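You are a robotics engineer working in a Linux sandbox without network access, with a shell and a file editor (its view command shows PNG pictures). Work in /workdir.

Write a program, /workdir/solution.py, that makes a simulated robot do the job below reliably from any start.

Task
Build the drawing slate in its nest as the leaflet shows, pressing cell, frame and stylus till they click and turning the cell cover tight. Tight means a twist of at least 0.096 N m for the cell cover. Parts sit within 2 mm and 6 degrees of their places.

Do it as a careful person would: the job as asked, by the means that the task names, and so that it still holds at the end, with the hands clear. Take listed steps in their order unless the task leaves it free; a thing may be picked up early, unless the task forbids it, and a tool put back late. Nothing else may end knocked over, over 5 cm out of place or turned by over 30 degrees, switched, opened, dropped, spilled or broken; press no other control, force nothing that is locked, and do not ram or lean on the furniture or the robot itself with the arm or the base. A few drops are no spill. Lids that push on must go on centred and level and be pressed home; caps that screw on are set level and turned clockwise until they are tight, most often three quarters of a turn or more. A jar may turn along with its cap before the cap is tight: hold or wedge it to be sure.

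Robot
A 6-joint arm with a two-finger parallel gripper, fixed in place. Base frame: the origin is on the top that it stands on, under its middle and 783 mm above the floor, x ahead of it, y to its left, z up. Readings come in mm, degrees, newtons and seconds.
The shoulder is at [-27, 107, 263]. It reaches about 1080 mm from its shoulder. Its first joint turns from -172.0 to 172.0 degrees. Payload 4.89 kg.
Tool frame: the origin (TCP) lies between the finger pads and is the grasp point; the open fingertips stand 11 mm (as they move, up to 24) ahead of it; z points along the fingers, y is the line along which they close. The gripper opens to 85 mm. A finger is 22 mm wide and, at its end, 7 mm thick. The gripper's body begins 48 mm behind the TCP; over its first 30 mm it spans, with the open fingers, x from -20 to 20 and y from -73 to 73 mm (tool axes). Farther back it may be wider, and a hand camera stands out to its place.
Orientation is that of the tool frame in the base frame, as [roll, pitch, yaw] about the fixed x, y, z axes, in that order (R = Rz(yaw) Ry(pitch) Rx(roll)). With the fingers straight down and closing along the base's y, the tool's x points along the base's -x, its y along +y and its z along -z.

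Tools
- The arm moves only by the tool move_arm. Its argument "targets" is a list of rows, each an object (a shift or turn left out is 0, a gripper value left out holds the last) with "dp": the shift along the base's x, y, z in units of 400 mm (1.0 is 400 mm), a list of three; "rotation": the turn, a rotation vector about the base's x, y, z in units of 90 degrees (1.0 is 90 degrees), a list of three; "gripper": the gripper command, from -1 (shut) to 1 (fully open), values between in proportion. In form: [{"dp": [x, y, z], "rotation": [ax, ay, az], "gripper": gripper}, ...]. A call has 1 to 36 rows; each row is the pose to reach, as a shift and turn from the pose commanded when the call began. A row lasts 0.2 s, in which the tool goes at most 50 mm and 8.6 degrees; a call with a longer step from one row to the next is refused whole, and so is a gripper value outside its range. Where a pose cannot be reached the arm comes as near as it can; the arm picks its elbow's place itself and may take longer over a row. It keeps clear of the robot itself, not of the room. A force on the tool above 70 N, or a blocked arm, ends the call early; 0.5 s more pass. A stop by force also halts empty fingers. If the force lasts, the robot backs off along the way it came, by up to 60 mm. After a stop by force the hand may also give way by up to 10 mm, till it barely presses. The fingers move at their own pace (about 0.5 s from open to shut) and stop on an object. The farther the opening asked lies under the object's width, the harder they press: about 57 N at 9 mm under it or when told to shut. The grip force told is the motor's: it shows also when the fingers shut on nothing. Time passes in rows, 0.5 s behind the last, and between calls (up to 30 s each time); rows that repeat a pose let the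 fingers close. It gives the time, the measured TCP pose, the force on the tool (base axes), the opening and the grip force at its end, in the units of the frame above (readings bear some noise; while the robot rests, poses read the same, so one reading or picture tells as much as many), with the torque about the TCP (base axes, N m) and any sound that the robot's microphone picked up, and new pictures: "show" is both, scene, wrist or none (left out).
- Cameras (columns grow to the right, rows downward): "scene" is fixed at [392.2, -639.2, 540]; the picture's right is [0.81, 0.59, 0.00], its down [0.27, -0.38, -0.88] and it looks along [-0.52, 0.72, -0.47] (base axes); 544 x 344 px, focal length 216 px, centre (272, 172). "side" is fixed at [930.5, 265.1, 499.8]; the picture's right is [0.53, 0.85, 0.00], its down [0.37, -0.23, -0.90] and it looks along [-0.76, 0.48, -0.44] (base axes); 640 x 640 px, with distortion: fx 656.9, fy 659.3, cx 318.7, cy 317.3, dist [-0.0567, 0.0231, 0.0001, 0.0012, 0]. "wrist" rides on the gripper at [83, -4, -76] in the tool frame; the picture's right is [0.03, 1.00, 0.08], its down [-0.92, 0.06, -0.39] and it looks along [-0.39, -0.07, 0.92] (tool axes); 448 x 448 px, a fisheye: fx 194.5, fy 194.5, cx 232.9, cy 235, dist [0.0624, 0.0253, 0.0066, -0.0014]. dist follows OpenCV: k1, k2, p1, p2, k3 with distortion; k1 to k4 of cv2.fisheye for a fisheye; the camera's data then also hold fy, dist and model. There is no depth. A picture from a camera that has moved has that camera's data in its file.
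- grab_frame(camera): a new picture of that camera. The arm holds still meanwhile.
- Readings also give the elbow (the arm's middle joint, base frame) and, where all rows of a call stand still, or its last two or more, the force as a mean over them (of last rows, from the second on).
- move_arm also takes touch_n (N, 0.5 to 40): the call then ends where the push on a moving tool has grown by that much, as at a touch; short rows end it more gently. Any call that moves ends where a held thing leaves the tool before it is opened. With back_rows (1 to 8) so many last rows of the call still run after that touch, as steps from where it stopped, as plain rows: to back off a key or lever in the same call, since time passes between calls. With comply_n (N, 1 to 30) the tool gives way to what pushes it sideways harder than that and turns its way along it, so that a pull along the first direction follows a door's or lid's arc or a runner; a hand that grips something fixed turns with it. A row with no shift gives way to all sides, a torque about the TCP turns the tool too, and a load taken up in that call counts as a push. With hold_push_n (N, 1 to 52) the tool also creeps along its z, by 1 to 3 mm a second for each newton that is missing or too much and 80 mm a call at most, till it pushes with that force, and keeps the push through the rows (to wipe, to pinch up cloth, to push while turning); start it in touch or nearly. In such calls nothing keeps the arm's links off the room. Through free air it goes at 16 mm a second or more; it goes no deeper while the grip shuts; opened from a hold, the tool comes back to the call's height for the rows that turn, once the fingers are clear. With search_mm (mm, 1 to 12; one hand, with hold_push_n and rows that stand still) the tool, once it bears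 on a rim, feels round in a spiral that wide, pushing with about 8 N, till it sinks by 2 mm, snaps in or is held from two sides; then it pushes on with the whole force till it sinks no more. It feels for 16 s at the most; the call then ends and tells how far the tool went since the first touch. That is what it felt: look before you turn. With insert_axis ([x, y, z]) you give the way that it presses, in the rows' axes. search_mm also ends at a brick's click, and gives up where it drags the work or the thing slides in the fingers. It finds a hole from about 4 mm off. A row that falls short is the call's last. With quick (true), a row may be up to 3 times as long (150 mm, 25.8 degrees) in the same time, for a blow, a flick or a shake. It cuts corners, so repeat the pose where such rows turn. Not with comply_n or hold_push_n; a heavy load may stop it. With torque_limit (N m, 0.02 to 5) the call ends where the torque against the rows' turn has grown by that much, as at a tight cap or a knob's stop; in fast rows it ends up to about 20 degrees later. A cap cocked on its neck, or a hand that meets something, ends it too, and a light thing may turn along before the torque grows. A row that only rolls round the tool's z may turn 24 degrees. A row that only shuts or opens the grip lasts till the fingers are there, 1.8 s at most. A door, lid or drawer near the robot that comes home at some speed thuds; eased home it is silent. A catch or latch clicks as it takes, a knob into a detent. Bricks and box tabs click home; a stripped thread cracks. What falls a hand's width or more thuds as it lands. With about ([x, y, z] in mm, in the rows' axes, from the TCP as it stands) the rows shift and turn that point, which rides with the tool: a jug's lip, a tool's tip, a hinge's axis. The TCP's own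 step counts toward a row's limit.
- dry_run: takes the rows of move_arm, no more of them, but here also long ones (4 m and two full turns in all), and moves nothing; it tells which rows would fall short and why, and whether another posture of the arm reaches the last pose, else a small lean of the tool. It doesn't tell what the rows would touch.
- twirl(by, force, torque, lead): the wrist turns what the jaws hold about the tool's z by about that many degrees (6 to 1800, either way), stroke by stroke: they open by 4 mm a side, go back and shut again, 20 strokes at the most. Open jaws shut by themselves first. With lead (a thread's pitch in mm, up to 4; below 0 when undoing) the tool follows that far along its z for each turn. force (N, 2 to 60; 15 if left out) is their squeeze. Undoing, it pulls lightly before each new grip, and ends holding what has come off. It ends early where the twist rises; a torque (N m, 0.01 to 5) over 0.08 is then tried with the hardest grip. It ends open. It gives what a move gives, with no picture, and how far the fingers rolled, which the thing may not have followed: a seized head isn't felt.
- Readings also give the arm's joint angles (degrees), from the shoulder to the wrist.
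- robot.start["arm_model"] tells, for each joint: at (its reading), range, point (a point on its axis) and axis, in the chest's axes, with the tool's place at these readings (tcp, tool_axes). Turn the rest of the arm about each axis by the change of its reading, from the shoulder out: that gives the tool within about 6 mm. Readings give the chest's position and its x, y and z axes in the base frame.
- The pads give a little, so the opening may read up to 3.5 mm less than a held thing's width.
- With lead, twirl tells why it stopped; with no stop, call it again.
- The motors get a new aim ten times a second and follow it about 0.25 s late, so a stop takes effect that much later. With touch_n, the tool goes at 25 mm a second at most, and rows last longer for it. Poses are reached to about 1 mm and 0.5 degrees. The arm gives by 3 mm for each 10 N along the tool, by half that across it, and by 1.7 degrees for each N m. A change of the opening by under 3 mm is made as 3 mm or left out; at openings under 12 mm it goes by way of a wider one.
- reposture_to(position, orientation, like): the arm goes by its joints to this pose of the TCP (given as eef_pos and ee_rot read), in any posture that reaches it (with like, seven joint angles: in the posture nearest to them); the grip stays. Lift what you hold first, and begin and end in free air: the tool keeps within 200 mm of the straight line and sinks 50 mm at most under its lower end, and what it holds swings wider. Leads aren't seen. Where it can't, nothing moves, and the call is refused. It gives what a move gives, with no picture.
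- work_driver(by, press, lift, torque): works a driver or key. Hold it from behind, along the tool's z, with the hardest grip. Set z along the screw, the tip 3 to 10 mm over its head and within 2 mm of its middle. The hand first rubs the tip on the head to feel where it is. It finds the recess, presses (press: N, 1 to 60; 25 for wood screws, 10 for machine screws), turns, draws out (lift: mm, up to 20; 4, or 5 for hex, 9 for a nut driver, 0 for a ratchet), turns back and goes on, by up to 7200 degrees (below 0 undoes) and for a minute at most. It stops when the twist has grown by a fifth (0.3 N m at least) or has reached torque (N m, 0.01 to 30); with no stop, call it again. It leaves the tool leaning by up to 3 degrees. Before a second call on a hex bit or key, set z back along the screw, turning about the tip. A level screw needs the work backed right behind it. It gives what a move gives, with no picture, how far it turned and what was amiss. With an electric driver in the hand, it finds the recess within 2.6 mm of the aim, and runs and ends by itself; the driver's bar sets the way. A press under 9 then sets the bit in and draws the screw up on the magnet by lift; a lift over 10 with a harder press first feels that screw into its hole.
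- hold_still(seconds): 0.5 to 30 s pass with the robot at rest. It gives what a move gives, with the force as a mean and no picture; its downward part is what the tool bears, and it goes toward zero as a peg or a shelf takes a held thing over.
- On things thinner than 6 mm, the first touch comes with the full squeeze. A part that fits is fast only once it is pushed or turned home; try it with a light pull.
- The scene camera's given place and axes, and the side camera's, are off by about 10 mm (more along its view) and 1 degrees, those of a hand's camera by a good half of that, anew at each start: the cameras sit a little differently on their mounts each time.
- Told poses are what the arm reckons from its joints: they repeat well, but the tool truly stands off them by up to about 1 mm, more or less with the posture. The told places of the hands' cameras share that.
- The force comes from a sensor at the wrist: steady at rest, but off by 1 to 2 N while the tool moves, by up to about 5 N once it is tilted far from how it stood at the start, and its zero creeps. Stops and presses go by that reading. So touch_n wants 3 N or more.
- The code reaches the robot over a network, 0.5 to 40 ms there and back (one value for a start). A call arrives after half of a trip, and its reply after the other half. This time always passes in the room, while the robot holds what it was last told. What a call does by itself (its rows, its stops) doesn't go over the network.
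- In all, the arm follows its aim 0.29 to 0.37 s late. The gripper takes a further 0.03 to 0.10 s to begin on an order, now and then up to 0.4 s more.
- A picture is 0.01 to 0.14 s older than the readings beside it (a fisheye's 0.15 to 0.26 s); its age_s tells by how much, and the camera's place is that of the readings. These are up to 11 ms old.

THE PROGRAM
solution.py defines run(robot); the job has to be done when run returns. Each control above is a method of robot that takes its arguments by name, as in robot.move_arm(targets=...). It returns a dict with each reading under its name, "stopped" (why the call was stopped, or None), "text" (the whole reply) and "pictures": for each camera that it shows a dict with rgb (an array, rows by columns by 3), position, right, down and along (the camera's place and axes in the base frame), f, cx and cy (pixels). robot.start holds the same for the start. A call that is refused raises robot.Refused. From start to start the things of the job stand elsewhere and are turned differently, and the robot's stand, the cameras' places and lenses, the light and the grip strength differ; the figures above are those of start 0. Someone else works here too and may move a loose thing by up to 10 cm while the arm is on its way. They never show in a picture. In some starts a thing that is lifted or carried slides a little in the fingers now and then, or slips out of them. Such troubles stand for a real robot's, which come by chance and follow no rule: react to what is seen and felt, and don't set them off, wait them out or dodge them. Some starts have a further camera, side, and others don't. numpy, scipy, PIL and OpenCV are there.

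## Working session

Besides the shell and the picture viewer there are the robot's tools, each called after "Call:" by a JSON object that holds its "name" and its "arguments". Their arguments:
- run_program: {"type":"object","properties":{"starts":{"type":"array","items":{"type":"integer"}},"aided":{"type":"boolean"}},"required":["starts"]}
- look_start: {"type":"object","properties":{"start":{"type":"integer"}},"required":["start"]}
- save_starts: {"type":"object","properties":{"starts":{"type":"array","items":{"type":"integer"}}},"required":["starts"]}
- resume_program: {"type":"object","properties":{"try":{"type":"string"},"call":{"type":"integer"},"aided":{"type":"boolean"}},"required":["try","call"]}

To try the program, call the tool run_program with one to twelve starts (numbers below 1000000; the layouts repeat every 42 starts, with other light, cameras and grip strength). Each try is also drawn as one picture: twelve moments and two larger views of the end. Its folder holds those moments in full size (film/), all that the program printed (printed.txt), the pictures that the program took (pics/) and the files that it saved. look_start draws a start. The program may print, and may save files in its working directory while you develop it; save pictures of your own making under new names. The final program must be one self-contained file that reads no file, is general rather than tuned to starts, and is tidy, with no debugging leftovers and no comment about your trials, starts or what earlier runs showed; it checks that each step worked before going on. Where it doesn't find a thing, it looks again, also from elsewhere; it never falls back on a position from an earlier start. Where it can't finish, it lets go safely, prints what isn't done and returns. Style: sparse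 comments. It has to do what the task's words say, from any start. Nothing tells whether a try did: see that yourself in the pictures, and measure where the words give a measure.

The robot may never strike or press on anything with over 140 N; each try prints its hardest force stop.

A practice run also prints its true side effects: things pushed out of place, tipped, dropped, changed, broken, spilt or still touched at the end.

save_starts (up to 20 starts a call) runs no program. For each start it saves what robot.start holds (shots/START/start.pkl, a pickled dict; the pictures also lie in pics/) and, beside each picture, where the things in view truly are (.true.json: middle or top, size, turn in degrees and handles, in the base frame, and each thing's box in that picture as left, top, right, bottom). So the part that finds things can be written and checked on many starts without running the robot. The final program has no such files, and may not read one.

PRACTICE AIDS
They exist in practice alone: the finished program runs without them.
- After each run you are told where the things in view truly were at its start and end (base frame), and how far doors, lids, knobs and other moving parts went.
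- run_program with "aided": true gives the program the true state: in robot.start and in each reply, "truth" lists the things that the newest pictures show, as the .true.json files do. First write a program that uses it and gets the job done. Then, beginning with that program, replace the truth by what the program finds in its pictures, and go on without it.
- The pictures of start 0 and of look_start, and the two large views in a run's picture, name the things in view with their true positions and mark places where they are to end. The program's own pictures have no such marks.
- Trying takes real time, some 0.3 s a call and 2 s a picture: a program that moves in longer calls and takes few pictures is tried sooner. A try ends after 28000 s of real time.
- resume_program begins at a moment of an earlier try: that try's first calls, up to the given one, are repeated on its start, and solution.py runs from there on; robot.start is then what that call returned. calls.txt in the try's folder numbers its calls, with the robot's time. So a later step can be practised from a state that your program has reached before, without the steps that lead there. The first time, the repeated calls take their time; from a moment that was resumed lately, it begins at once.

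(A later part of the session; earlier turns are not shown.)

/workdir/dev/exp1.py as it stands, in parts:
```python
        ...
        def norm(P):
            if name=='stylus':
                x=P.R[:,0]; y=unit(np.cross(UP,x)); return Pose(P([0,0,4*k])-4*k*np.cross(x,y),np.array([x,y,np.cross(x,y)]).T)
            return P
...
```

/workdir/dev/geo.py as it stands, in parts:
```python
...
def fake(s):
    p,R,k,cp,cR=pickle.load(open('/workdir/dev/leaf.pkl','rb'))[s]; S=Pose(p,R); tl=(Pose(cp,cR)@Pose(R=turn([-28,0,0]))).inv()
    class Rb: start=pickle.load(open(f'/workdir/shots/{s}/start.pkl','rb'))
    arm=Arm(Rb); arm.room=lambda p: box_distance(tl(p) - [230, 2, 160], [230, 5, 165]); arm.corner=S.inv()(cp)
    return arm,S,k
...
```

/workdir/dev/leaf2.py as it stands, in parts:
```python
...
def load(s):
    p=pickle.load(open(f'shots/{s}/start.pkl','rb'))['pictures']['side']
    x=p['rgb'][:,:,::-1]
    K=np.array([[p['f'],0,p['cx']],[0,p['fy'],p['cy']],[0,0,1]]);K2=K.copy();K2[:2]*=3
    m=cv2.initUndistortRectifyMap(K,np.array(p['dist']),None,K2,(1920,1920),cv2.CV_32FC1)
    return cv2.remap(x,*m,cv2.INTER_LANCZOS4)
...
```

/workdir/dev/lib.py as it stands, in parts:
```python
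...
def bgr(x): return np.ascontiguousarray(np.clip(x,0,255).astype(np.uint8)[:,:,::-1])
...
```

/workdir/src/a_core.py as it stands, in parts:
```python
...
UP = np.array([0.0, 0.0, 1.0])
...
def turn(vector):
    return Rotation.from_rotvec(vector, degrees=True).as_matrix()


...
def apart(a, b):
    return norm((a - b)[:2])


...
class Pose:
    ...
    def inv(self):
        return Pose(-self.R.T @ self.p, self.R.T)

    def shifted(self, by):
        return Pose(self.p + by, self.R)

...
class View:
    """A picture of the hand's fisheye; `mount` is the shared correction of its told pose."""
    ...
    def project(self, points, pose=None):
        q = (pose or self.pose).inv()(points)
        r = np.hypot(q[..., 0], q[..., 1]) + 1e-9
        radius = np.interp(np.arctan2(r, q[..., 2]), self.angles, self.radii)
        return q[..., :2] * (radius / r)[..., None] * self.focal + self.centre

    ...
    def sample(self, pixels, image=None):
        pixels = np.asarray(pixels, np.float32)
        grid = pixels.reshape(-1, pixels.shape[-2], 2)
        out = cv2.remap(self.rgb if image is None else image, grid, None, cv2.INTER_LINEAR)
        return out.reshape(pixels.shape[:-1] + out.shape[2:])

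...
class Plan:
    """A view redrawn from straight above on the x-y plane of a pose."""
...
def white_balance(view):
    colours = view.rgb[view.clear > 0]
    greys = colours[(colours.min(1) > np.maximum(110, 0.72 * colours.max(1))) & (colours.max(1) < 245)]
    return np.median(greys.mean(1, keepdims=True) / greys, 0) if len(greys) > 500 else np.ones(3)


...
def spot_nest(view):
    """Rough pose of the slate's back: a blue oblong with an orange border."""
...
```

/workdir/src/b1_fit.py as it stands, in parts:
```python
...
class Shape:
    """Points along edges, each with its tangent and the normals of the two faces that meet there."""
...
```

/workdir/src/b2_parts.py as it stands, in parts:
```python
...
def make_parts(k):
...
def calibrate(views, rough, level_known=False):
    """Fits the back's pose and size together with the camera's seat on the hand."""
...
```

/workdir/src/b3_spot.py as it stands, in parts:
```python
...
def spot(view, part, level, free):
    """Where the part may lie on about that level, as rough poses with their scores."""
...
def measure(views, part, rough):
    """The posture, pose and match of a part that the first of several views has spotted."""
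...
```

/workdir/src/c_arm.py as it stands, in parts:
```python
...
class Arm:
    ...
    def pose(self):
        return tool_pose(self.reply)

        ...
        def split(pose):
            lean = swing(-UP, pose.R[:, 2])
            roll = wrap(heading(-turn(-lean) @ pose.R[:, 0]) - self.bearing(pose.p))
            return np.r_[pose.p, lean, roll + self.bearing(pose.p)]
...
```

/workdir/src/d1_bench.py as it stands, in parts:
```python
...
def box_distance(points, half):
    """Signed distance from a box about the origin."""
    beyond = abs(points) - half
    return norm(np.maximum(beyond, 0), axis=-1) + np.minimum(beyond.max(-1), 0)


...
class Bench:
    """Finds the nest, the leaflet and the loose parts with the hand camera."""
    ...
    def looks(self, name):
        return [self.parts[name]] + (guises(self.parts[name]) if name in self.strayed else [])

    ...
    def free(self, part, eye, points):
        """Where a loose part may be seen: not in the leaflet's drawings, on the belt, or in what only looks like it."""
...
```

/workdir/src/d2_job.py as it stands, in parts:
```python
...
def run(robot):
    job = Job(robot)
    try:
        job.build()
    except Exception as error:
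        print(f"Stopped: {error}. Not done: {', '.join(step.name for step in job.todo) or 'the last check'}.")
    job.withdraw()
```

View /workdir/v/a.png

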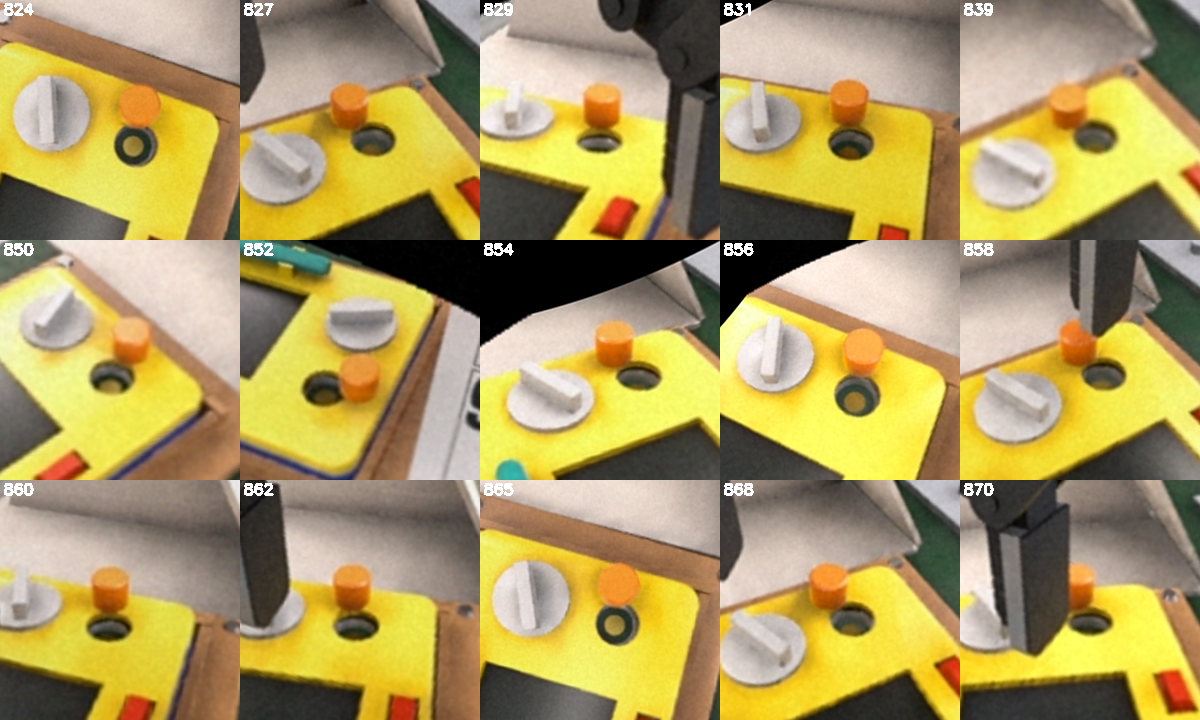

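```bash
cd /workdir && cat > dev/fin.py <<'E'
from geo import *
import json,base64
def num(f): return int(f.split('/')[-1].split('_')[0])
def finalrun(run,zback=None,cache=True):
    """offline bench for a final-build run; zback = true z of 'slate back middle'"""
    n=int(run.split('start')[1])%42; arm,S,k=fake(n); p,R,k,cp,cR=pickle.load(open('dev/leaf.pkl','rb'))[n]
    c=arm.robot.start['pictures']['wrist']; lens=arm.pose.inv()@Pose(c['position'],np.c_[c['right'],c['down'],c['along']])
    m=Pose(); st=dict(bal=1.0)
    def view(f,run=run):
        if not isinstance(f,str): f=glob.glob(f'runs/{run}/pics/{f:03d}_wrist.png')[0]
        j=json.load(open(f[:-3]+'json')); j['rgb']=cv2.imread(f)[:,:,::-1]
        return View(j,Pose(j['position'],np.c_[j['right'],j['down'],j['along']])@lens.inv(),85,m,st['bal'])
    cf=f'dev/fin_{run}.pkl'
    if not(cache and os.path.exists(cf)):
        F=sorted(glob.glob(f'runs/{run}/pics/*wrist.png'),key=num)
        i=next(i for i in range(1,8) if spot_nest(view(F[i])))+1
        st['bal']=white_balance(view(F[i])); V=[view(f) for f in F[i:i+7]]
        s,kk,q=calibrate(V[:4],spot_nest(V[0]))
        if zback is not None:
            rise=zback-6.5-s.p[2]; s=s.shifted(rise*UP); m.p=m.p+rise*V[0].told.R[2]
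        s,kk,q=calibrate(V,s,level_known=True); print('cal',s.p,s.yaw,kk,q,m.p,'| layout',S.p,S.yaw,k)
        pickle.dump(dict(S=(s.p,s.R,kk),mount=(m.p,m.R),balance=st['bal'],model=arm.robot.start['arm_model'],leaf=((s@S.inv())(cp),s.R@S.R.T@cR)),open(cf,'wb'))
    X=pickle.load(open(cf,'rb')); m.p,m.R=X['mount']; st['bal']=X['balance']
    b=Bench.__new__(Bench); b.arm=arm; b.slate=Pose(*X['S'][:2]); b.scale=X['S'][2]; b.parts=make_parts(b.scale); b.posts=[]; b.surveys=1
    b.to_leaflet=(Pose(*X['leaf'])@Pose(R=turn([-28,0,0]))).inv(); b.leads={n:[] for n in b.parts}; b.seated=[]; b.strayed=set()
    arm.room=lambda p: box_distance(b.to_leaflet(p) - [230, 2, 160], [230, 5, 165]); arm.exits=b.exits
    return b,view,X
E
cat > dev/t.py <<'E'
from fin import *
b,view,X=finalrun('102_start12616',13)
b.strayed={'key'}
v,w=view(824),view(827)
for g in b.looks('key'):
    print('guise',getattr(g.colour,'__name__',None))
    for lv in (8.7,6,-7):
        print('  ',lv,[(round(s,2),b.slate.inv()(p.p).round()) for s,p in spot(v,g,b.slate.p[2]+lv,b.free)][:3])
    r=measure([v,w],g,b.slate@Pose([68,-15,16]))
    print('  measure',b.slate.inv()(r[1].p),r[2],bool(r[0].body))
ims=[]
P=Plan(v,Pose(b.slate([53,-10,20])),110,.3)
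ims=[bgr(P.rgb)]+[bgr(np.dstack([f(P.rgb)*255.]*3)) for f in (is_orange,is_glaring)]
hsv=cv2.cvtColor(np.float32(P.rgb)/255,cv2.COLOR_RGB2HSV); ims.append(bgr(np.dstack([hsv[...,0]*4]*3)))
cv2.imwrite('v/a.png',np.hstack(ims))
for n,p in dict(key=(68,-15,28.6),nest=(85,-15,0),frame=(40,-5,16),shade=(66,-5,16)).items():
    c=v.sample(v.project(b.slate([p]))); print(n,c,cv2.cvtColor(np.float32(c[None])/255,cv2.COLOR_RGB2HSV))
E
python dev/t.py; grep -n -A22 "^def blobs" src/*.py; grep -n -A6 "^def tinted" src/*.py; tail -n 2 runs/110_start8434/calls.txt; tail -n 2 runs/103_start12616/calls.txt
```

```text
cal [ -2.85 783.49   6.5 ] 88.60641982070365 1.0460313145080664 0.6636192466796292 [-5.25 -5.38 -2.68] | layout [ -2.62 783.59   6.16] 88.23264941618623 1.0518820431878764
guise is_orange
   8.7 [(np.float64(0.65), array([ 21., -36.,   9.])), (np.float64(0.45), array([ 55., -18.,   9.])), (np.float64(0.44), array([-49., -38.,   9.]))]
   6 [(np.float64(0.65), array([ 21., -36.,   6.])), (np.float64(0.47), array([ 55., -18.,   6.])), (np.float64(0.46), array([-51., -39.,   6.]))]
   -7 [(np.float64(0.65), array([ 17., -39.,  -7.])), (np.float64(0.55), array([ 56., -18.,  -7.])), (np.float64(0.54), array([-63., -42.,  -7.]))]
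  measure [ 69.09 -14.59  17.13] [0.41 0.54] False
guise is_glaring
   8.7 [(np.float64(0.45), array([ 55., -18.,   9.])), (np.float64(0.45), array([-33., -33.,   9.])), (np.float64(0.39), array([ 11., -36.,   9.]))]
   6 [(np.float64(0.47), array([ 55., -18.,   6.])), (np.float64(0.43), array([-35., -33.,   6.])), (np.float64(0.39), array([ 10., -36.,   6.]))]
   -7 [(np.float64(0.55), array([ 56., -18.,  -7.])), (np.float64(0.38), array([  5., -39.,  -7.])), (np.float64(0.37), array([-45., -36.,  -7.]))]
  measure [ 69.09 -14.59  17.13] [0.41 0.54] False
guise None
   8.7 [(0.13, array([ 70., -15.,   9.]))]
   6 [(0.13, array([ 71., -15.,   6.]))]
   -7 [(0.1, array([-6., 35., -7.]))]
  measure [ 69.09 -14.59  17.13] [0.41 0.54] False
key [[236.79 145.86  39.67]] [[[32.32  0.83  0.93]]]
nest [[169.09 101.46  48.45]] [[[26.36  0.71  0.66]]]
frame [[237.29 232.89  94.37]] [[[58.15  0.6   0.93]]]
shade [[214.23 167.83  34.1 ]] [[[44.54  0.84  0.84]]]
src/a_core.py:209:def blobs(plan, mask, least, most):
src/a_core.py-210-    count, labels, stats, _ = cv2.connectedComponentsWithStats(np.uint8(mask & plan.clear))
src/a_core.py-211-    return [Blob(plan, labels == i) for i in range(1, count) if least < stats[i, 4] * plan.step ** 2 < most]
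src/a_core.py-212-
src/a_core.py-213-
src/a_core.py-214-def spot_nest(view):
src/a_core.py-215-    """Rough pose of the slate's back: a blue oblong with an orange border."""
src/a_core.py-216-    plan = Plan(view, Pose([*view.pose.p[:2], 10]), 1400, 2.5)
src/a_core.py-217-    blue = cv2.morphologyEx(np.uint8(tinted(plan.rgb, 218, 28, 0.42)), cv2.MORPH_CLOSE, disc(2)) > 0
src/a_core.py-218-    orange = tinted(plan.rgb, 38, 32, 0.2)
src/a_core.py-219-    best, most = None, 0.5
src/a_core.py-220-    for blob in blobs(plan, blue, 6000, 20000):
src/a_core.py-221-        body = np.uint8(blob.mask)
src/a_core.py-222-        border = orange[cv2.dilate(body, disc(6)) > cv2.dilate(body, disc(2))].mean()
src/a_core.py-223-        if border > most and 120 < blob.length < 180 and 70 < blob.width < 120:
src/a_core.py-224-            yaw = heading(blob.p) + wrap(blob.yaw - heading(blob.p), 180)
src/a_core.py-225-            best, most = Pose(blob.p - 8 * UP, turn([0, 0, yaw])), border
src/a_core.py-226-    return best
src/a_core.py-227-
src/a_core.py-228-
src/a_core.py:183:def tinted(rgb, hue, spread, saturation, value=40):
src/a_core.py-184-    hsv = cv2.cvtColor(np.float32(rgb).reshape(1, -1, 3), cv2.COLOR_RGB2HSV).reshape(rgb.shape)
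src/a_core.py-185-    return (abs(wrap(hsv[..., 0] - hue)) < spread) & (hsv[..., 1] > saturation) & (hsv[..., 2] > value)
src/a_core.py-186-
src/a_core.py-187-
src/a_core.py-188-def white_balance(view):
src/a_core.py-189-    colours = view.rgb[view.clear > 0]
376 686.8 s move_arm
377 686.8 s grab_frame
489 911.6 s move_arm
490 911.6 s grab_frame
```

View /workdir/v/a.png

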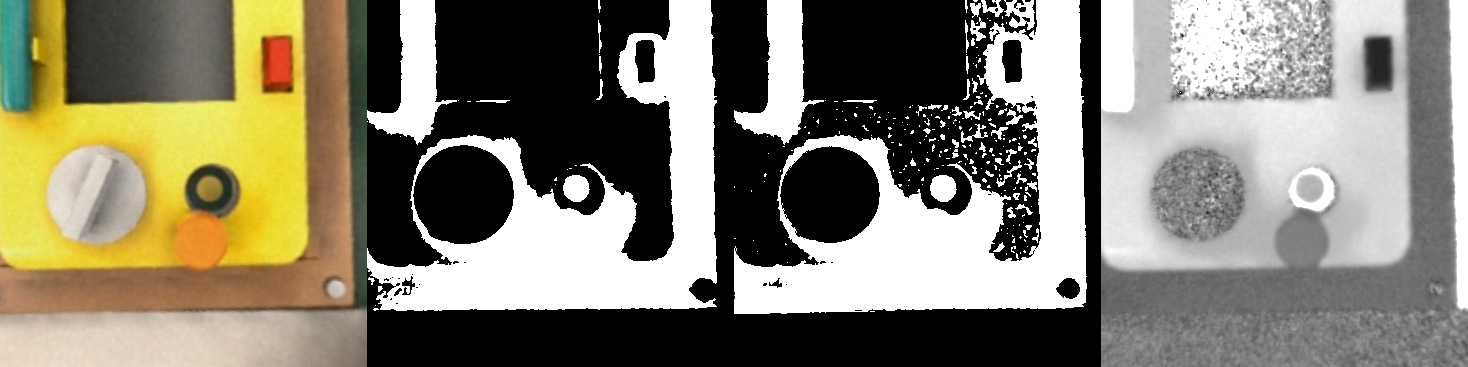

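```bash
cd /workdir && sed -n 1,158p src/b1_fit.py | grep -v '^$' | sed -n 1,140p; cat runs/089_start8434/printed.txt; ls runs/089_start8434/pics | grep wrist.png | awk -F_ '$1>=370{printf $1" "}'; python dev/zoomseq.py 089_start8434 370 520 680 -460 15 150 200
```

```text
# ---------------------------------------------------------------- fitting shapes to pictures
VIVID = np.float32([[1.8, -0.8, 0], [-0.8, 1.8, 0], [0, 0, 1]])  # sets dark grey off against the dark green bench
class Shape:
    """Points along edges, each with its tangent and the normals of the two faces that meet there."""
    def __init__(self, edges, traits, solids=()):
        self.edges, self.traits, self.solids = edges, traits, list(solids)
        self.sharp, self.tone = traits[:, 0] > 0, traits[:, 1:]
    def only(self, test):
        keep = test(*self.edges[:, 0].T)
        return Shape(self.edges[keep], self.traits[keep], self.solids)
    def __add__(self, other):
        return Shape(np.r_[self.edges, other.edges], np.r_[self.traits, other.traits], self.solids + other.solids)
    def at(self, p=(0, 0, 0), R=np.eye(3), scale=1.0):
        edges = self.edges @ R.T
        edges[:, 0] = edges[:, 0] * scale + p
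        return Shape(edges, self.traits, [(n @ R.T, d * scale + n @ R.T @ p) for n, d in self.solids])
    def shown(self, eye):
        """Which edges are seen from there, and which of them belong to the outline."""
        points = self.edges[:, 0]
        rays = eye - points
        front = np.einsum("nfi,ni->nf", self.edges[:, 2:], unit(rays))
        outline = front.prod(1) < 0
        seen = outline | self.sharp & (front[:, 1] > 0.1)
        for normals, offsets in self.solids:
            speed, room = rays @ normals.T + 1e-9, offsets - 0.1 - points @ normals.T
            enter = np.where(speed < 0, room / speed, 0).max(1, initial=0)
            seen &= enter > np.where(speed > 0, room / speed, 1).min(1)
        return seen, outline
    def traced(self, view, outline_only=False):
        """The visible edges, their pixels and their outward directions in a view."""
        seen, outline = self.shown(view.pose.p)
        points, tangents, first, second = self.edges.transpose(1, 0, 2)
        pixels = view.project(points)
        across = unit(view.project(points + 0.3 * tangents) - pixels) @ QUARTER
        flank = np.where(outline[:, None], first + second, first - second * (first * second).sum(1, keepdims=True))
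        across *= np.sign(((view.project(points + 0.3 * flank) - pixels) * across).sum(1))[:, None]
        seen &= view.sees(pixels + 2 * across) & view.sees(pixels - 2 * across)
        index = np.flatnonzero(seen & outline if outline_only else seen)
        return index, pixels[index], across[index]
def oblong(length, width, radius=0.0, step=2.0):
    """Anticlockwise outline of a rectangle with rounded corners."""
    knots = []
    for quarter, side in enumerate(((1, 1), (-1, 1), (-1, -1), (1, -1))):
        angles = (quarter + np.linspace(0, 1, 9)) * np.pi / 2
        knots += list((np.array([length, width]) / 2 - radius) * side + radius * np.c_[np.cos(angles), np.sin(angles)])
    return np.vstack([np.linspace(a, b, int(np.ceil(norm(b - a) / step - 1e-6)), endpoint=False)
                      for a, b in zip(knots, knots[1:] + knots[:1])])
def circle(diameter):
    return oblong(diameter, diameter, diameter / 2)
def loft(outline, heights, insets=0.0, solid=True, hole=False, sharp=False, tone=(0, 0, 0)):
    """An upright body, or a hole, whose outline is drawn in by so much at each height."""
    ahead = unit(np.roll(outline, -1, 0) - outline) @ QUARTER
    behind = np.roll(ahead, 1, 0)
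    mitre = (ahead + behind) / (1 + (ahead * behind).sum(1, keepdims=True))
    rings = np.array([np.c_[outline - inset * mitre, np.full(len(outline), z)]
                      for z, inset in zip(heights, np.broadcast_to(insets, len(heights)))])
    along, rise = np.roll(rings, -1, 1) - rings, np.diff(rings, axis=0)
    walls = unit(np.cross(along[:-1], rise)) * (-1 if hole else 1)
    faces = np.r_[walls[:1] * 0 - UP, walls, walls[:1] * 0 + UP]
    edges = [np.stack([rings + along / 2, unit(along), faces[:-1], faces[1:]], -2).reshape(-1, 4, 3)]
    for foot, up, wall in zip(rings, rise, walls):
        count = int(np.ceil(up[0, 2] / 2.5))
        for i in range(count):
            edges.append(np.stack([foot + up * (i + 0.5) / count, unit(up), wall, np.roll(wall, 1, 0)], 1))
    edges = np.vstack(edges)
    bend = (edges[:, 2] * edges[:, 3]).sum(1)
    planes = np.unique(np.round(faces.reshape(-1, 3), 4), axis=0)
    solids = [(planes, (rings.reshape(-1, 3) @ planes.T).max(0))] if solid and not hole else []
    traits = np.c_[sharp & (bend < 0.5), np.tile(tone, (len(bend), 1))]
    return Shape(edges[bend < 0.9999], traits[bend < 0.9999], solids)
def contrast(steps, tone):
    """The size of colour steps, counting only what goes the way of the tone where one is given."""
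    return np.where(tone.any(-1), np.maximum(0, (steps * unit(tone)).sum(-1)), norm(steps @ VIVID, axis=-1))
def search(views, shape, poses, reach, step):
    """The best match among the poses, each shifted level by up to the reach, and its score."""
    span = np.arange(-reach, reach + 1e-6, step)
    shifts, results = corners(span, span, [0]), []
    for pose in poses:
        body, total, count = shape.at(pose.p, pose.R), np.zeros(len(shifts)), 10
        for view in views:
            index, _, across = body.traced(view)
            if len(index):
                pixels = view.project(body.edges[index, 0] + shifts[:, None])
                inner, outer = view.sample(pixels - 1.2 * across), view.sample(pixels + 1.2 * across)
                steps = contrast(inner - outer, body.tone[index])
                total, count = total + (steps / (steps + 20)).sum(1), count + len(index)
        results.append((pose.shifted(shifts[total.argmax()]), total.max() / count))
    return max(results, key=lambda result: result[1])
def find_edges(view, shape, reach, inside=None):
    """Looks across each visible edge for its step in the picture, or for the border of a colour."""
    index, pixels, across = shape.traced(view, bool(inside))
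    if len(index) < 4:
        return index[:0], pixels[:0], across[:0], np.zeros(0)
    offsets = np.arange(-reach - 1.5, reach + 1.51, 0.5)
    lines = pixels[:, None] + offsets[:, None] * across[:, None]
    colours = sum(view.sample(lines + side * across[:, None] @ QUARTER) for side in (-0.8, 0, 0.8)) / 3
    tone = shape.tone[index, None]
    if inside:
        colours, tone = 100 * cv2.blur(np.float32(inside(colours)), (5, 1))[..., None] * UP, UP
    steps = contrast((colours[:, :-4] + colours[:, 1:-3] - colours[:, 3:-1] - colours[:, 4:]) / 3, tone)
    before, step, after = steps[:, :-2], steps[:, 1:-1], steps[:, 2:]
    worth = (step >= before) * (step > after) * step ** 2 / (step ** 2 + 36)
    best = (worth * step ** 0.5 * np.exp(-0.7 * (offsets[3:-3] / reach) ** 2)).argmax(1)
    before, step, after, worth = (x[np.arange(len(best)), best] for x in (before, step, after, worth))
    offset = offsets[3 + best] + 0.25 * np.clip((after - before) / (2 * step - before - after + 1e-6), -1, 1)
    return index, pixels + offset[:, None] * across, across, worth
def fit(views, build, spread, inside=None, reaches=(4, 3, 2, 1.5)):
    """Finds the numbers, each within about its spread of zero, for which build's shape matches the views.
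    Also gives, for each view, the share of the shape's edges that were found in it."""
    spread, x = np.asarray(spread, float), np.zeros(len(spread))
    free, bloom = np.flatnonzero(spread), 0.0
    for reach in reaches:
        shape = build(x)
        found = [find_edges(view, shape, reach, inside) for view in views]
        worth = np.concatenate([f[3] for f in found])
        def misses(y):
            points = build(y).edges[:, 0]
            return np.concatenate([((v.project(points[f[0]]) - f[1]) * f[2]).sum(1) for v, f in zip(views, found)])
        miss = misses(x)
        slopes = [(misses(x + 0.01 * nudge) - miss) * 100 for nudge in np.diag(spread)[free]]
        slopes = np.array(slopes + [np.full(len(miss), 0.2)]).T
        prior, change = np.r_[x[free] / spread[free], 0], np.r_[np.zeros(len(free)), bloom]
        for tolerance in np.geomspace(reach / 2, reach / 4, 6):
            weight = 6 * worth / (1 + ((miss + slopes @ change) / tolerance) ** 2) ** 2
            weighted = slopes.T * weight
            change = -np.linalg.solve(weighted @ slopes + np.eye(len(prior)), weighted @ miss + prior)
        x[free] += change[:-1] * spread[free]
        bloom = change[-1]
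    build(x)
    hits = np.split(worth * np.exp(-((miss + slopes @ change) / 0.8) ** 2), np.cumsum([len(f[0]) for f in found])[:-1])
    return x, np.array([hit.sum() / (len(hit) + 2) for hit in hits])
Trying the stylus again: the stylus is no longer there.
Trying the key again: it is no longer seen in its seat.
377 379 391 393 396 398 401 420 423 425 500 502 505 509 511 513 515 530 532 535 546 552 554 565 567 569 571 574 576 578 580 582 584 586 588 590 593 595 598 600 602 604 606 609 611 613 615 617 619 621 623 625 628 630 632 634 636 638 640 643 646 651 665 676 686 692 699 704 711 718 726 730 732 741 745 14
```

View /workdir/v/a.png

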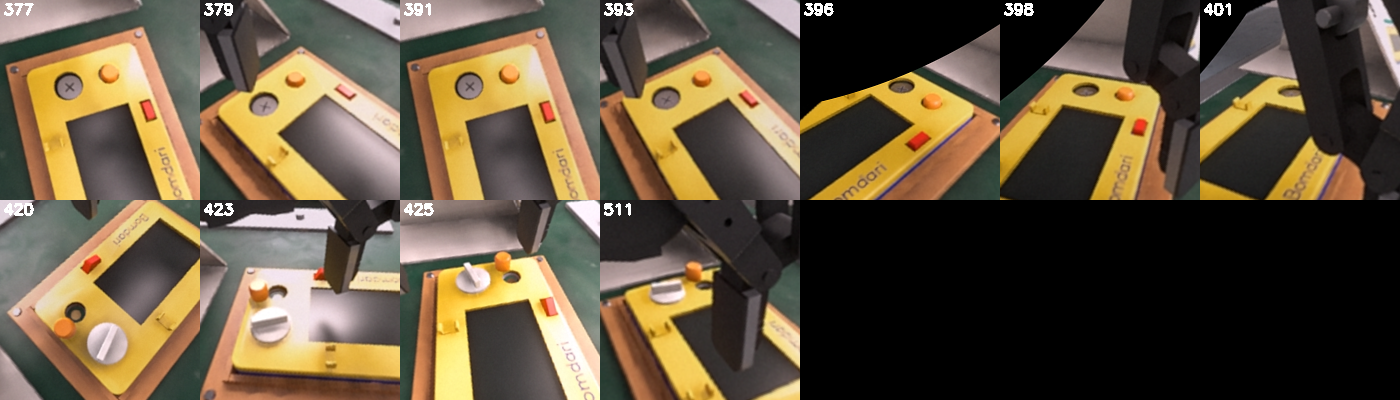

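```bash
cd /workdir && cat > dev/t.py <<'E'
from fin import *
def toned(sh,t): return Shape(sh.edges,np.c_[sh.traits[:,0],np.tile(t,(len(sh.traits),1))],sh.solids)
ims=[]
for run,z,first,at in (('102_start12616',13,824,(69,-14.6,16.8)),('089_start8434',8,565,(68,-11,16))):
    b,view,X=finalrun(run,z); key=b.parts['key']; K=b.slate(at)
    F=[f for f in sorted(glob.glob(f'runs/{run}/pics/*wrist.png'),key=num) if first<=num(f)<=(1000 if z==13 else 646)]
    V=[view(f) for f in F]
    col=partial(tinted,hue=25,spread=14,saturation=0.45,value=150)
    n=0
    for i,v in enumerate(V[:-1]):
        if apart(v.pose.p,K)<90:
            g=replace(key,colour=col); row=[]
            for lv in (0,16):
                h=spot(v,g,b.slate.p[2]+lv,b.free); row.append([(round(float(s),2),int(apart(p.p,K))) for s,p in h][:3])
            print(num(F[i]),int(apart(v.pose.p,K)),int(v.pose.p[2]),row)
            if v.pose.p[2]<150 and n<3:
                n+=1
                for t in ((3,-1,-3),(3,-3,-1),(1,-2,-1),(0,0,0)):
                    r=measure([v,V[i+1]],replace(g,shape=toned(key.shape,t)),Pose(K))
                    print('      ',t,b.slate.inv()(r[1].p),r[2],bool(r[0].body),round(r[1].tilt))
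                if n==1:
                    P=Plan(v,Pose(b.slate([53,-10,20])),110,.32); ims+=[bgr(P.rgb),bgr(np.dstack([col(P.rgb)*255.,b.free(g,v.pose.p,P.points)*100.,b.free(key,v.pose.p,P.points)*150.]))]
cv2.imwrite('v/a.png',np.hstack(ims))
E
python dev/t.py
```

```text
824 20 129 [[(0.7, 3), (0.52, 61)], [(0.87, 0), (0.28, 94), (0.17, 83)]]
       (3, -1, -3) [ 69.1  -14.59  17.13] [0.4  0.54] False 0
       (3, -3, -1) [ 69.17 -14.65  17.45] [0.55 0.57] False 0
       (1, -2, -1) [ 69.71 -14.8   16.97] [0.39 0.61] False 0
       (0, 0, 0) [ 68.77 -14.58  17.61] [0.8  0.63] False 0
856 56 130 [[(0.21, 116)], [(0.45, 142), (0.38, 142), (0.32, 142)]]
       (3, -1, -3) [ 69.64 -14.63  16.51] [0.35 0.51] True 0
       (3, -3, -1) [ 69.15 -14.43  18.62] [0.35 0.58] False 0
       (1, -2, -1) [ 69.5  -14.36  21.  ] [0.34 0.35] False 0
       (0, 0, 0) [ 68.54 -14.48  18.46] [0.68 0.72] False 0
865 19 130 [[(0.66, 3)], [(0.17, 82)]]
       (3, -1, -3) [ 69.16 -14.45  17.09] [0.36 0.59] False 0
       (3, -3, -1) [ 69.07 -14.72  17.45] [0.56 0.49] False 0
       (1, -2, -1) [ 69.72 -14.97  16.96] [0.36 0.5 ] False 0
       (0, 0, 0) [ 68.62 -14.68  18.18] [0.81 0.53] False 0
872 58 130 [[(0.32, 93)], [(0.49, 88), (0.38, 77), (0.37, 144)]]
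877 43 196 [[(0.79, 59)], [(0.77, 57)]]
891 61 130 [[(0.19, 60)], [(0.61, 43), (0.4, 55), (0.32, 77)]]
895 63 130 [[], []]
897 63 130 [[(0.36, 47), (0.35, 78), (0.24, 17)], [(0.56, 41), (0.29, 12), (0.12, 131)]]
902 58 130 [[], []]
910 19 130 [[(0.71, 3)], [(0.88, 0), (0.53, 17), (0.45, 34)]]
916 20 130 [[(0.7, 3)], [(0.84, 0)]]
918 20 130 [[], [(0.17, 82)]]
921 32 130 [[(0.7, 5), (0.6, 125), (0.47, 68)], [(0.86, 0), (0.58, 57), (0.48, 107)]]
924 32 130 [[(0.68, 5), (0.64, 71), (0.54, 64)], [(0.84, 0), (0.56, 58), (0.41, 107)]]
927 32 130 [[(0.68, 6), (0.55, 126), (0.48, 63)], [(0.84, 0), (0.57, 56), (0.45, 107)]]
931 60 130 [[(0.24, 76), (0.22, 120)], [(0.48, 76), (0.27, 103), (0.14, 137)]]
933 82 130 [[(0.81, 61), (0.45, 156)], [(0.8, 55)]]
937 57 130 [[], []]
941 20 130 [[(0.71, 3), (0.58, 38), (0.37, 25)], [(0.88, 0), (0.72, 31), (0.54, 56)]]
959 11 129 [[], []]
961 58 130 [[(0.9, 37), (0.38, 87), (0.21, 18)], [(0.7, 32), (0.39, 44), (0.26, 11)]]
966 11 130 [[(0.74, 2)], [(0.91, 0), (0.45, 49), (0.37, 41)]]
973 11 130 [[(0.75, 1), (0.64, 39), (0.35, 25)], [(0.93, 0), (0.77, 32), (0.46, 68)]]
975 54 130 [[(0.68, 68), (0.3, 91), (0.21, 9)], [(0.49, 60), (0.37, 5), (0.37, 83)]]
977 57 130 [[(0.19, 112)], [(0.29, 76), (0.19, 101), (0.13, 135)]]
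981 54 130 [[(0.31, 94)], [(0.45, 32), (0.34, 83), (0.32, 5)]]
983 54 130 [[(0.36, 97), (0.35, 59)], [(0.53, 51), (0.37, 84)]]
985 26 130 [[], []]
987 59 130 [[], [(0.48, 144)]]
991 61 130 [[], []]
993 61 130 [[(0.45, 90), (0.42, 9), (0.38, 39)], [(0.59, 35), (0.55, 2), (0.5, 43)]]
997 45 130 [[(0.42, 64), (0.34, 93)], [(0.38, 55), (0.34, 82)]]
cal [ 663.74 -435.49    1.5 ] -40.653421263478414 0.9890469576628722 0.5664654267502893 [ 4.98  3.67 -6.24] | layout [ 663.96 -435.93    1.57] -40.19118203579637 0.9896279118782537
565 34 141 [[(0.69, 4)], [(0.82, 3), (0.17, 52)]]
       (3, -1, -3) [ 66.92 -15.06  16.91] [0.46 0.56] False 0
       (3, -3, -1) [ 66.99 -14.93  16.54] [0.51 0.52] False 0
       (1, -2, -1) [ 67.18 -14.71  15.91] [0.37 0.38] False 0
       (0, 0, 0) [ 66.72 -15.05  15.63] [0.74 0.6 ] False 0
567 10 134 [[(0.77, 2)], [(0.94, 2)]]
       (3, -1, -3) [ 66.91 -15.12  17.53] [0.58 0.47] False 0
       (3, -3, -1) [ 66.88 -15.09  17.75] [0.56 0.42] False 0
       (1, -2, -1) [ 67.92 -13.61   5.87] [0.47 0.19] False 0
       (0, 0, 0) [ 66.87 -14.76  16.69] [0.59 0.78] False 0
571 81 121 [[(0.5, 56)], [(0.35, 52), (0.2, 88)]]
       (3, -1, -3) [ 66.83 -14.69  16.15] [0.42 0.52] False 0
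       (3, -3, -1) [ 67.   -14.62  16.32] [0.55 0.65] False 0
       (1, -2, -1) [ 67.03 -14.46  16.19] [0.55 0.56] False 0
       (0, 0, 0) [ 66.95 -14.54  16.45] [0.67 0.74] False 0
574 77 143 [[(0.65, 8), (0.32, 56)], [(0.73, 4)]]
580 5 134 [[(0.48, 132)], [(0.48, 114)]]
598 21 134 [[], []]
600 62 134 [[(0.54, 53)], [(0.44, 54)]]
606 22 134 [[(0.7, 62), (0.3, 108)], [(0.7, 56), (0.3, 96)]]
609 85 134 [[(0.44, 56)], [(0.37, 52), (0.22, 25)]]
613 29 200 [[], []]
630 44 133 [[(0.32, 15)], []]
636 7 133 [[(0.78, 4), (0.31, 47), (0.29, 92)], [(0.91, 4), (0.37, 41), (0.29, 79)]]
638 7 133 [[(0.75, 4)], [(0.91, 3)]]
640 7 133 [[(0.78, 4), (0.29, 91), (0.27, 48)], [(0.91, 3), (0.33, 42), (0.29, 78)]]
643 79 133 [[(0.47, 55)], [(0.39, 51), (0.23, 20)]]
```

View /workdir/v/a.png

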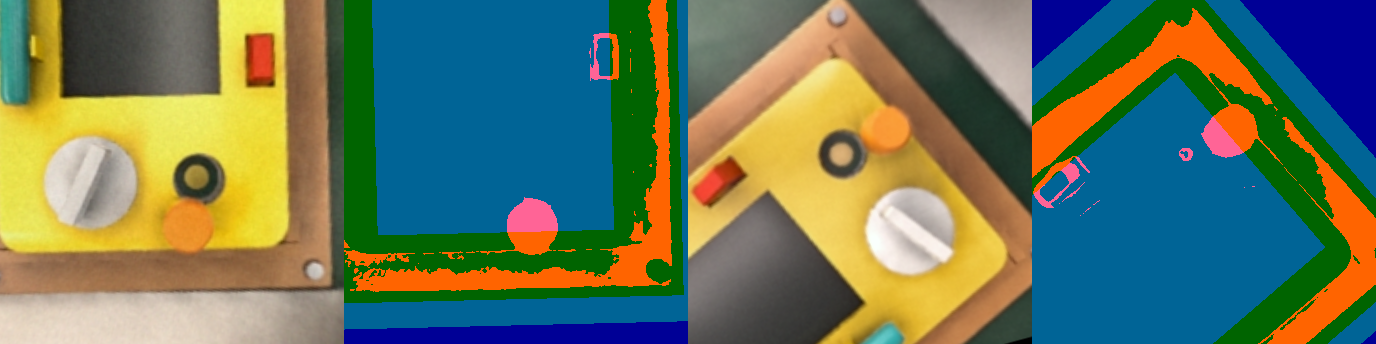

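```bash
cd /workdir && cat > dev/t.py <<'E'
from fin import *
def toned(sh,t): return Shape(sh.edges,np.c_[sh.traits[:,0],np.tile(t,(len(sh.traits),1))],sh.solids)
from multiprocessing import Pool
def job(a):
    run,z,first,at=a; out=[]
    b,view,X=finalrun(run,z); key=b.parts['key']; K=b.slate(at)
    F=[f for f in sorted(glob.glob(f'runs/{run}/pics/*wrist.png'),key=num) if first<=num(f)<=(1000 if z==13 else 646)]
    V=[view(f) for f in F]
    col=partial(tinted,hue=25,spread=14,saturation=0.45,value=150); sh=toned(key.shape,(0,0,0))
    for name,g in (('blob',replace(key,colour=col,shape=sh)),('sweep',replace(key,colour=None,shape=sh,fair=.2))):
        T,Fa,no=[],[],[]
        for i,v in enumerate(V[:-1]):
            if apart(v.pose.p,K)<150 and v.pose.p[2]<150:
                h=[x for lv in (8.7,15,-7) for x in spot(v,g,b.slate.p[2]+lv,b.free) if x[0]>g.fair]
                if not h:
                    no.append(int(apart(v.pose.p,K))); continue
                s,p=max(h,key=lambda x:x[0]-apart(x[1].p,v.pose.p)/300)
                r=measure([v,V[i+1]],g,p); lo,hi=np.sort(r[2]); c=round(float(.35*lo+.65*hi),2)
                if apart(p.p,K)<9: T.append((int(apart(v.pose.p,K)),round(float(s),2),c,round(float(norm(r[1].p-K)),1),'L'*bool(r[0].body)))
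                else: Fa.append((num(F[i]),round(float(s),2),c*(lo>.15),*b.slate.inv()(r[1].p).round().astype(int).tolist()))
        out.append(f'{run} {name}\n true {T}\n false {[tuple(map(float,f[:3]))+f[3:] for f in sorted(Fa,key=lambda f:-f[2])[:8]]} n={len(Fa)}\n none at {sorted(no)}')
    return '\n'.join(out)
for o in Pool(2).map(job,(('102_start12616',13,824,(68.8,-14.6,16.8)),('089_start8434',8,565,(66.9,-14.9,16)))): print(o)
E
time python dev/t.py
```

```text
102_start12616 blob
 true [(19, 0.86, 0.74, 0.7, ''), (103, 0.74, 0.48, 3.5, ''), (19, 0.74, 0.7, 1.3, ''), (19, 0.87, 0.71, 1.2, ''), (20, 0.83, 0.82, 1.9, ''), (32, 0.85, 0.83, 1.9, ''), (32, 0.83, 0.82, 1.6, ''), (32, 0.83, 0.74, 0.9, ''), (92, 0.62, 0.6, 1.2, ''), (94, 0.62, 0.64, 2.0, ''), (96, 0.63, 0.71, 1.3, ''), (20, 0.86, 0.78, 2.2, ''), (11, 0.9, 0.68, 0.5, ''), (107, 0.87, 0.38, 26.6, ''), (11, 0.92, 0.81, 1.0, '')]
 false [(904.0, 0.61, 0.62, 17, -41, 6), (933.0, 0.81, 0.6, 17, -41, 4), (893.0, 0.69, 0.59, 19, -41, 6), (858.0, 0.88, 0.57, 16, -41, 10), (874.0, 0.69, 0.55, 16, -34, 12), (854.0, 0.91, 0.54, 18, -42, 11), (897.0, 0.56, 0.52, 66, -56, 11), (979.0, 0.64, 0.43, 15, -42, 11)] n=17
 none at [11, 20, 26, 45, 54, 56, 57, 57, 58, 58, 59, 60, 61, 63, 120, 120, 120, 123, 123, 131, 139, 145]
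102_start12616 sweep
 true [(101, 0.62, 0.79, 1.9, ''), (100, 0.64, 0.49, 8.6, ''), (100, 0.64, 0.77, 1.0, ''), (32, 0.72, 0.83, 0.8, ''), (32, 0.72, 0.82, 1.6, ''), (32, 0.72, 0.69, 0.6, ''), (92, 0.68, 0.61, 1.1, ''), (82, 0.7, 0.64, 1.3, ''), (94, 0.65, 0.65, 2.0, ''), (96, 0.67, 0.71, 1.3, ''), (54, 0.72, 0.68, 2.1, ''), (54, 0.72, 0.83, 1.5, ''), (54, 0.73, 0.75, 0.7, ''), (45, 0.72, 0.47, 0.6, '')]
 false [(895.0, 0.74, 0.83, 58, -19, 11), (916.0, 0.79, 0.78, 55, -18, 5), (991.0, 0.77, 0.77, 56, -17, 16), (824.0, 0.77, 0.68, 55, -18, 17), (973.0, 0.72, 0.68, 55, -22, 10), (966.0, 0.74, 0.66, 55, -19, 16), (941.0, 0.78, 0.64, 55, -18, 16), (985.0, 0.8, 0.63, 56, -24, 11)] n=40
 none at []
089_start8434 blob
 true [(32, 0.81, 0.69, 0.3, ''), (7, 0.92, 0.71, 0.7, ''), (123, 0.69, 0.78, 0.7, ''), (75, 0.73, 0.52, 5.8, ''), (138, 0.81, 0.43, 10.3, 'L'), (138, 0.83, 0.56, 9.4, ''), (138, 0.84, 0.56, 5.7, ''), (6, 0.91, 0.74, 7.9, ''), (7, 0.9, 0.77, 6.3, ''), (7, 0.91, 0.75, 0.3, '')]
 false [(600.0, 0.58, 0.64, 18, -39, 6), (643.0, 0.51, 0.58, 18, -40, 9), (571.0, 0.55, 0.49, 19, -51, -7), (606.0, 0.7, 0.44, 16, -38, 11), (604.0, 0.67, 0.41, 15, -38, 9), (602.0, 0.56, 0.34, 17, -38, 6)] n=6
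 none at [4, 18, 42, 87, 144]
089_start8434 sweep
 true [(32, 0.72, 0.68, 0.5, ''), (7, 0.68, 0.71, 0.7, ''), (75, 0.6, 0.46, 16.8, 'L'), (4, 0.7, 0.69, 0.3, ''), (18, 0.57, 0.58, 0.7, ''), (42, 0.57, 0.75, 0.8, ''), (6, 0.73, 0.75, 8.0, ''), (7, 0.71, 0.78, 7.8, ''), (7, 0.73, 0.75, 0.3, '')]
 false [(571.0, 0.63, 0.77, 66, -14, 16), (632.0, 0.37, 0.67, -82, 42, 25), (604.0, 0.59, 0.62, 69, -16, 14), (609.0, 0.57, 0.57, 70, -18, 11), (611.0, 0.33, 0.48, -68, -4, 13), (569.0, 0.39, 0.47, -38, -40, 1), (600.0, 0.39, 0.44, 14, -35, 12), (628.0, 0.35, 0.44, -70, 40, -13)] n=12
 none at []
real	2m1.587s
user	3m16.110s
sys	0m4.961s
```

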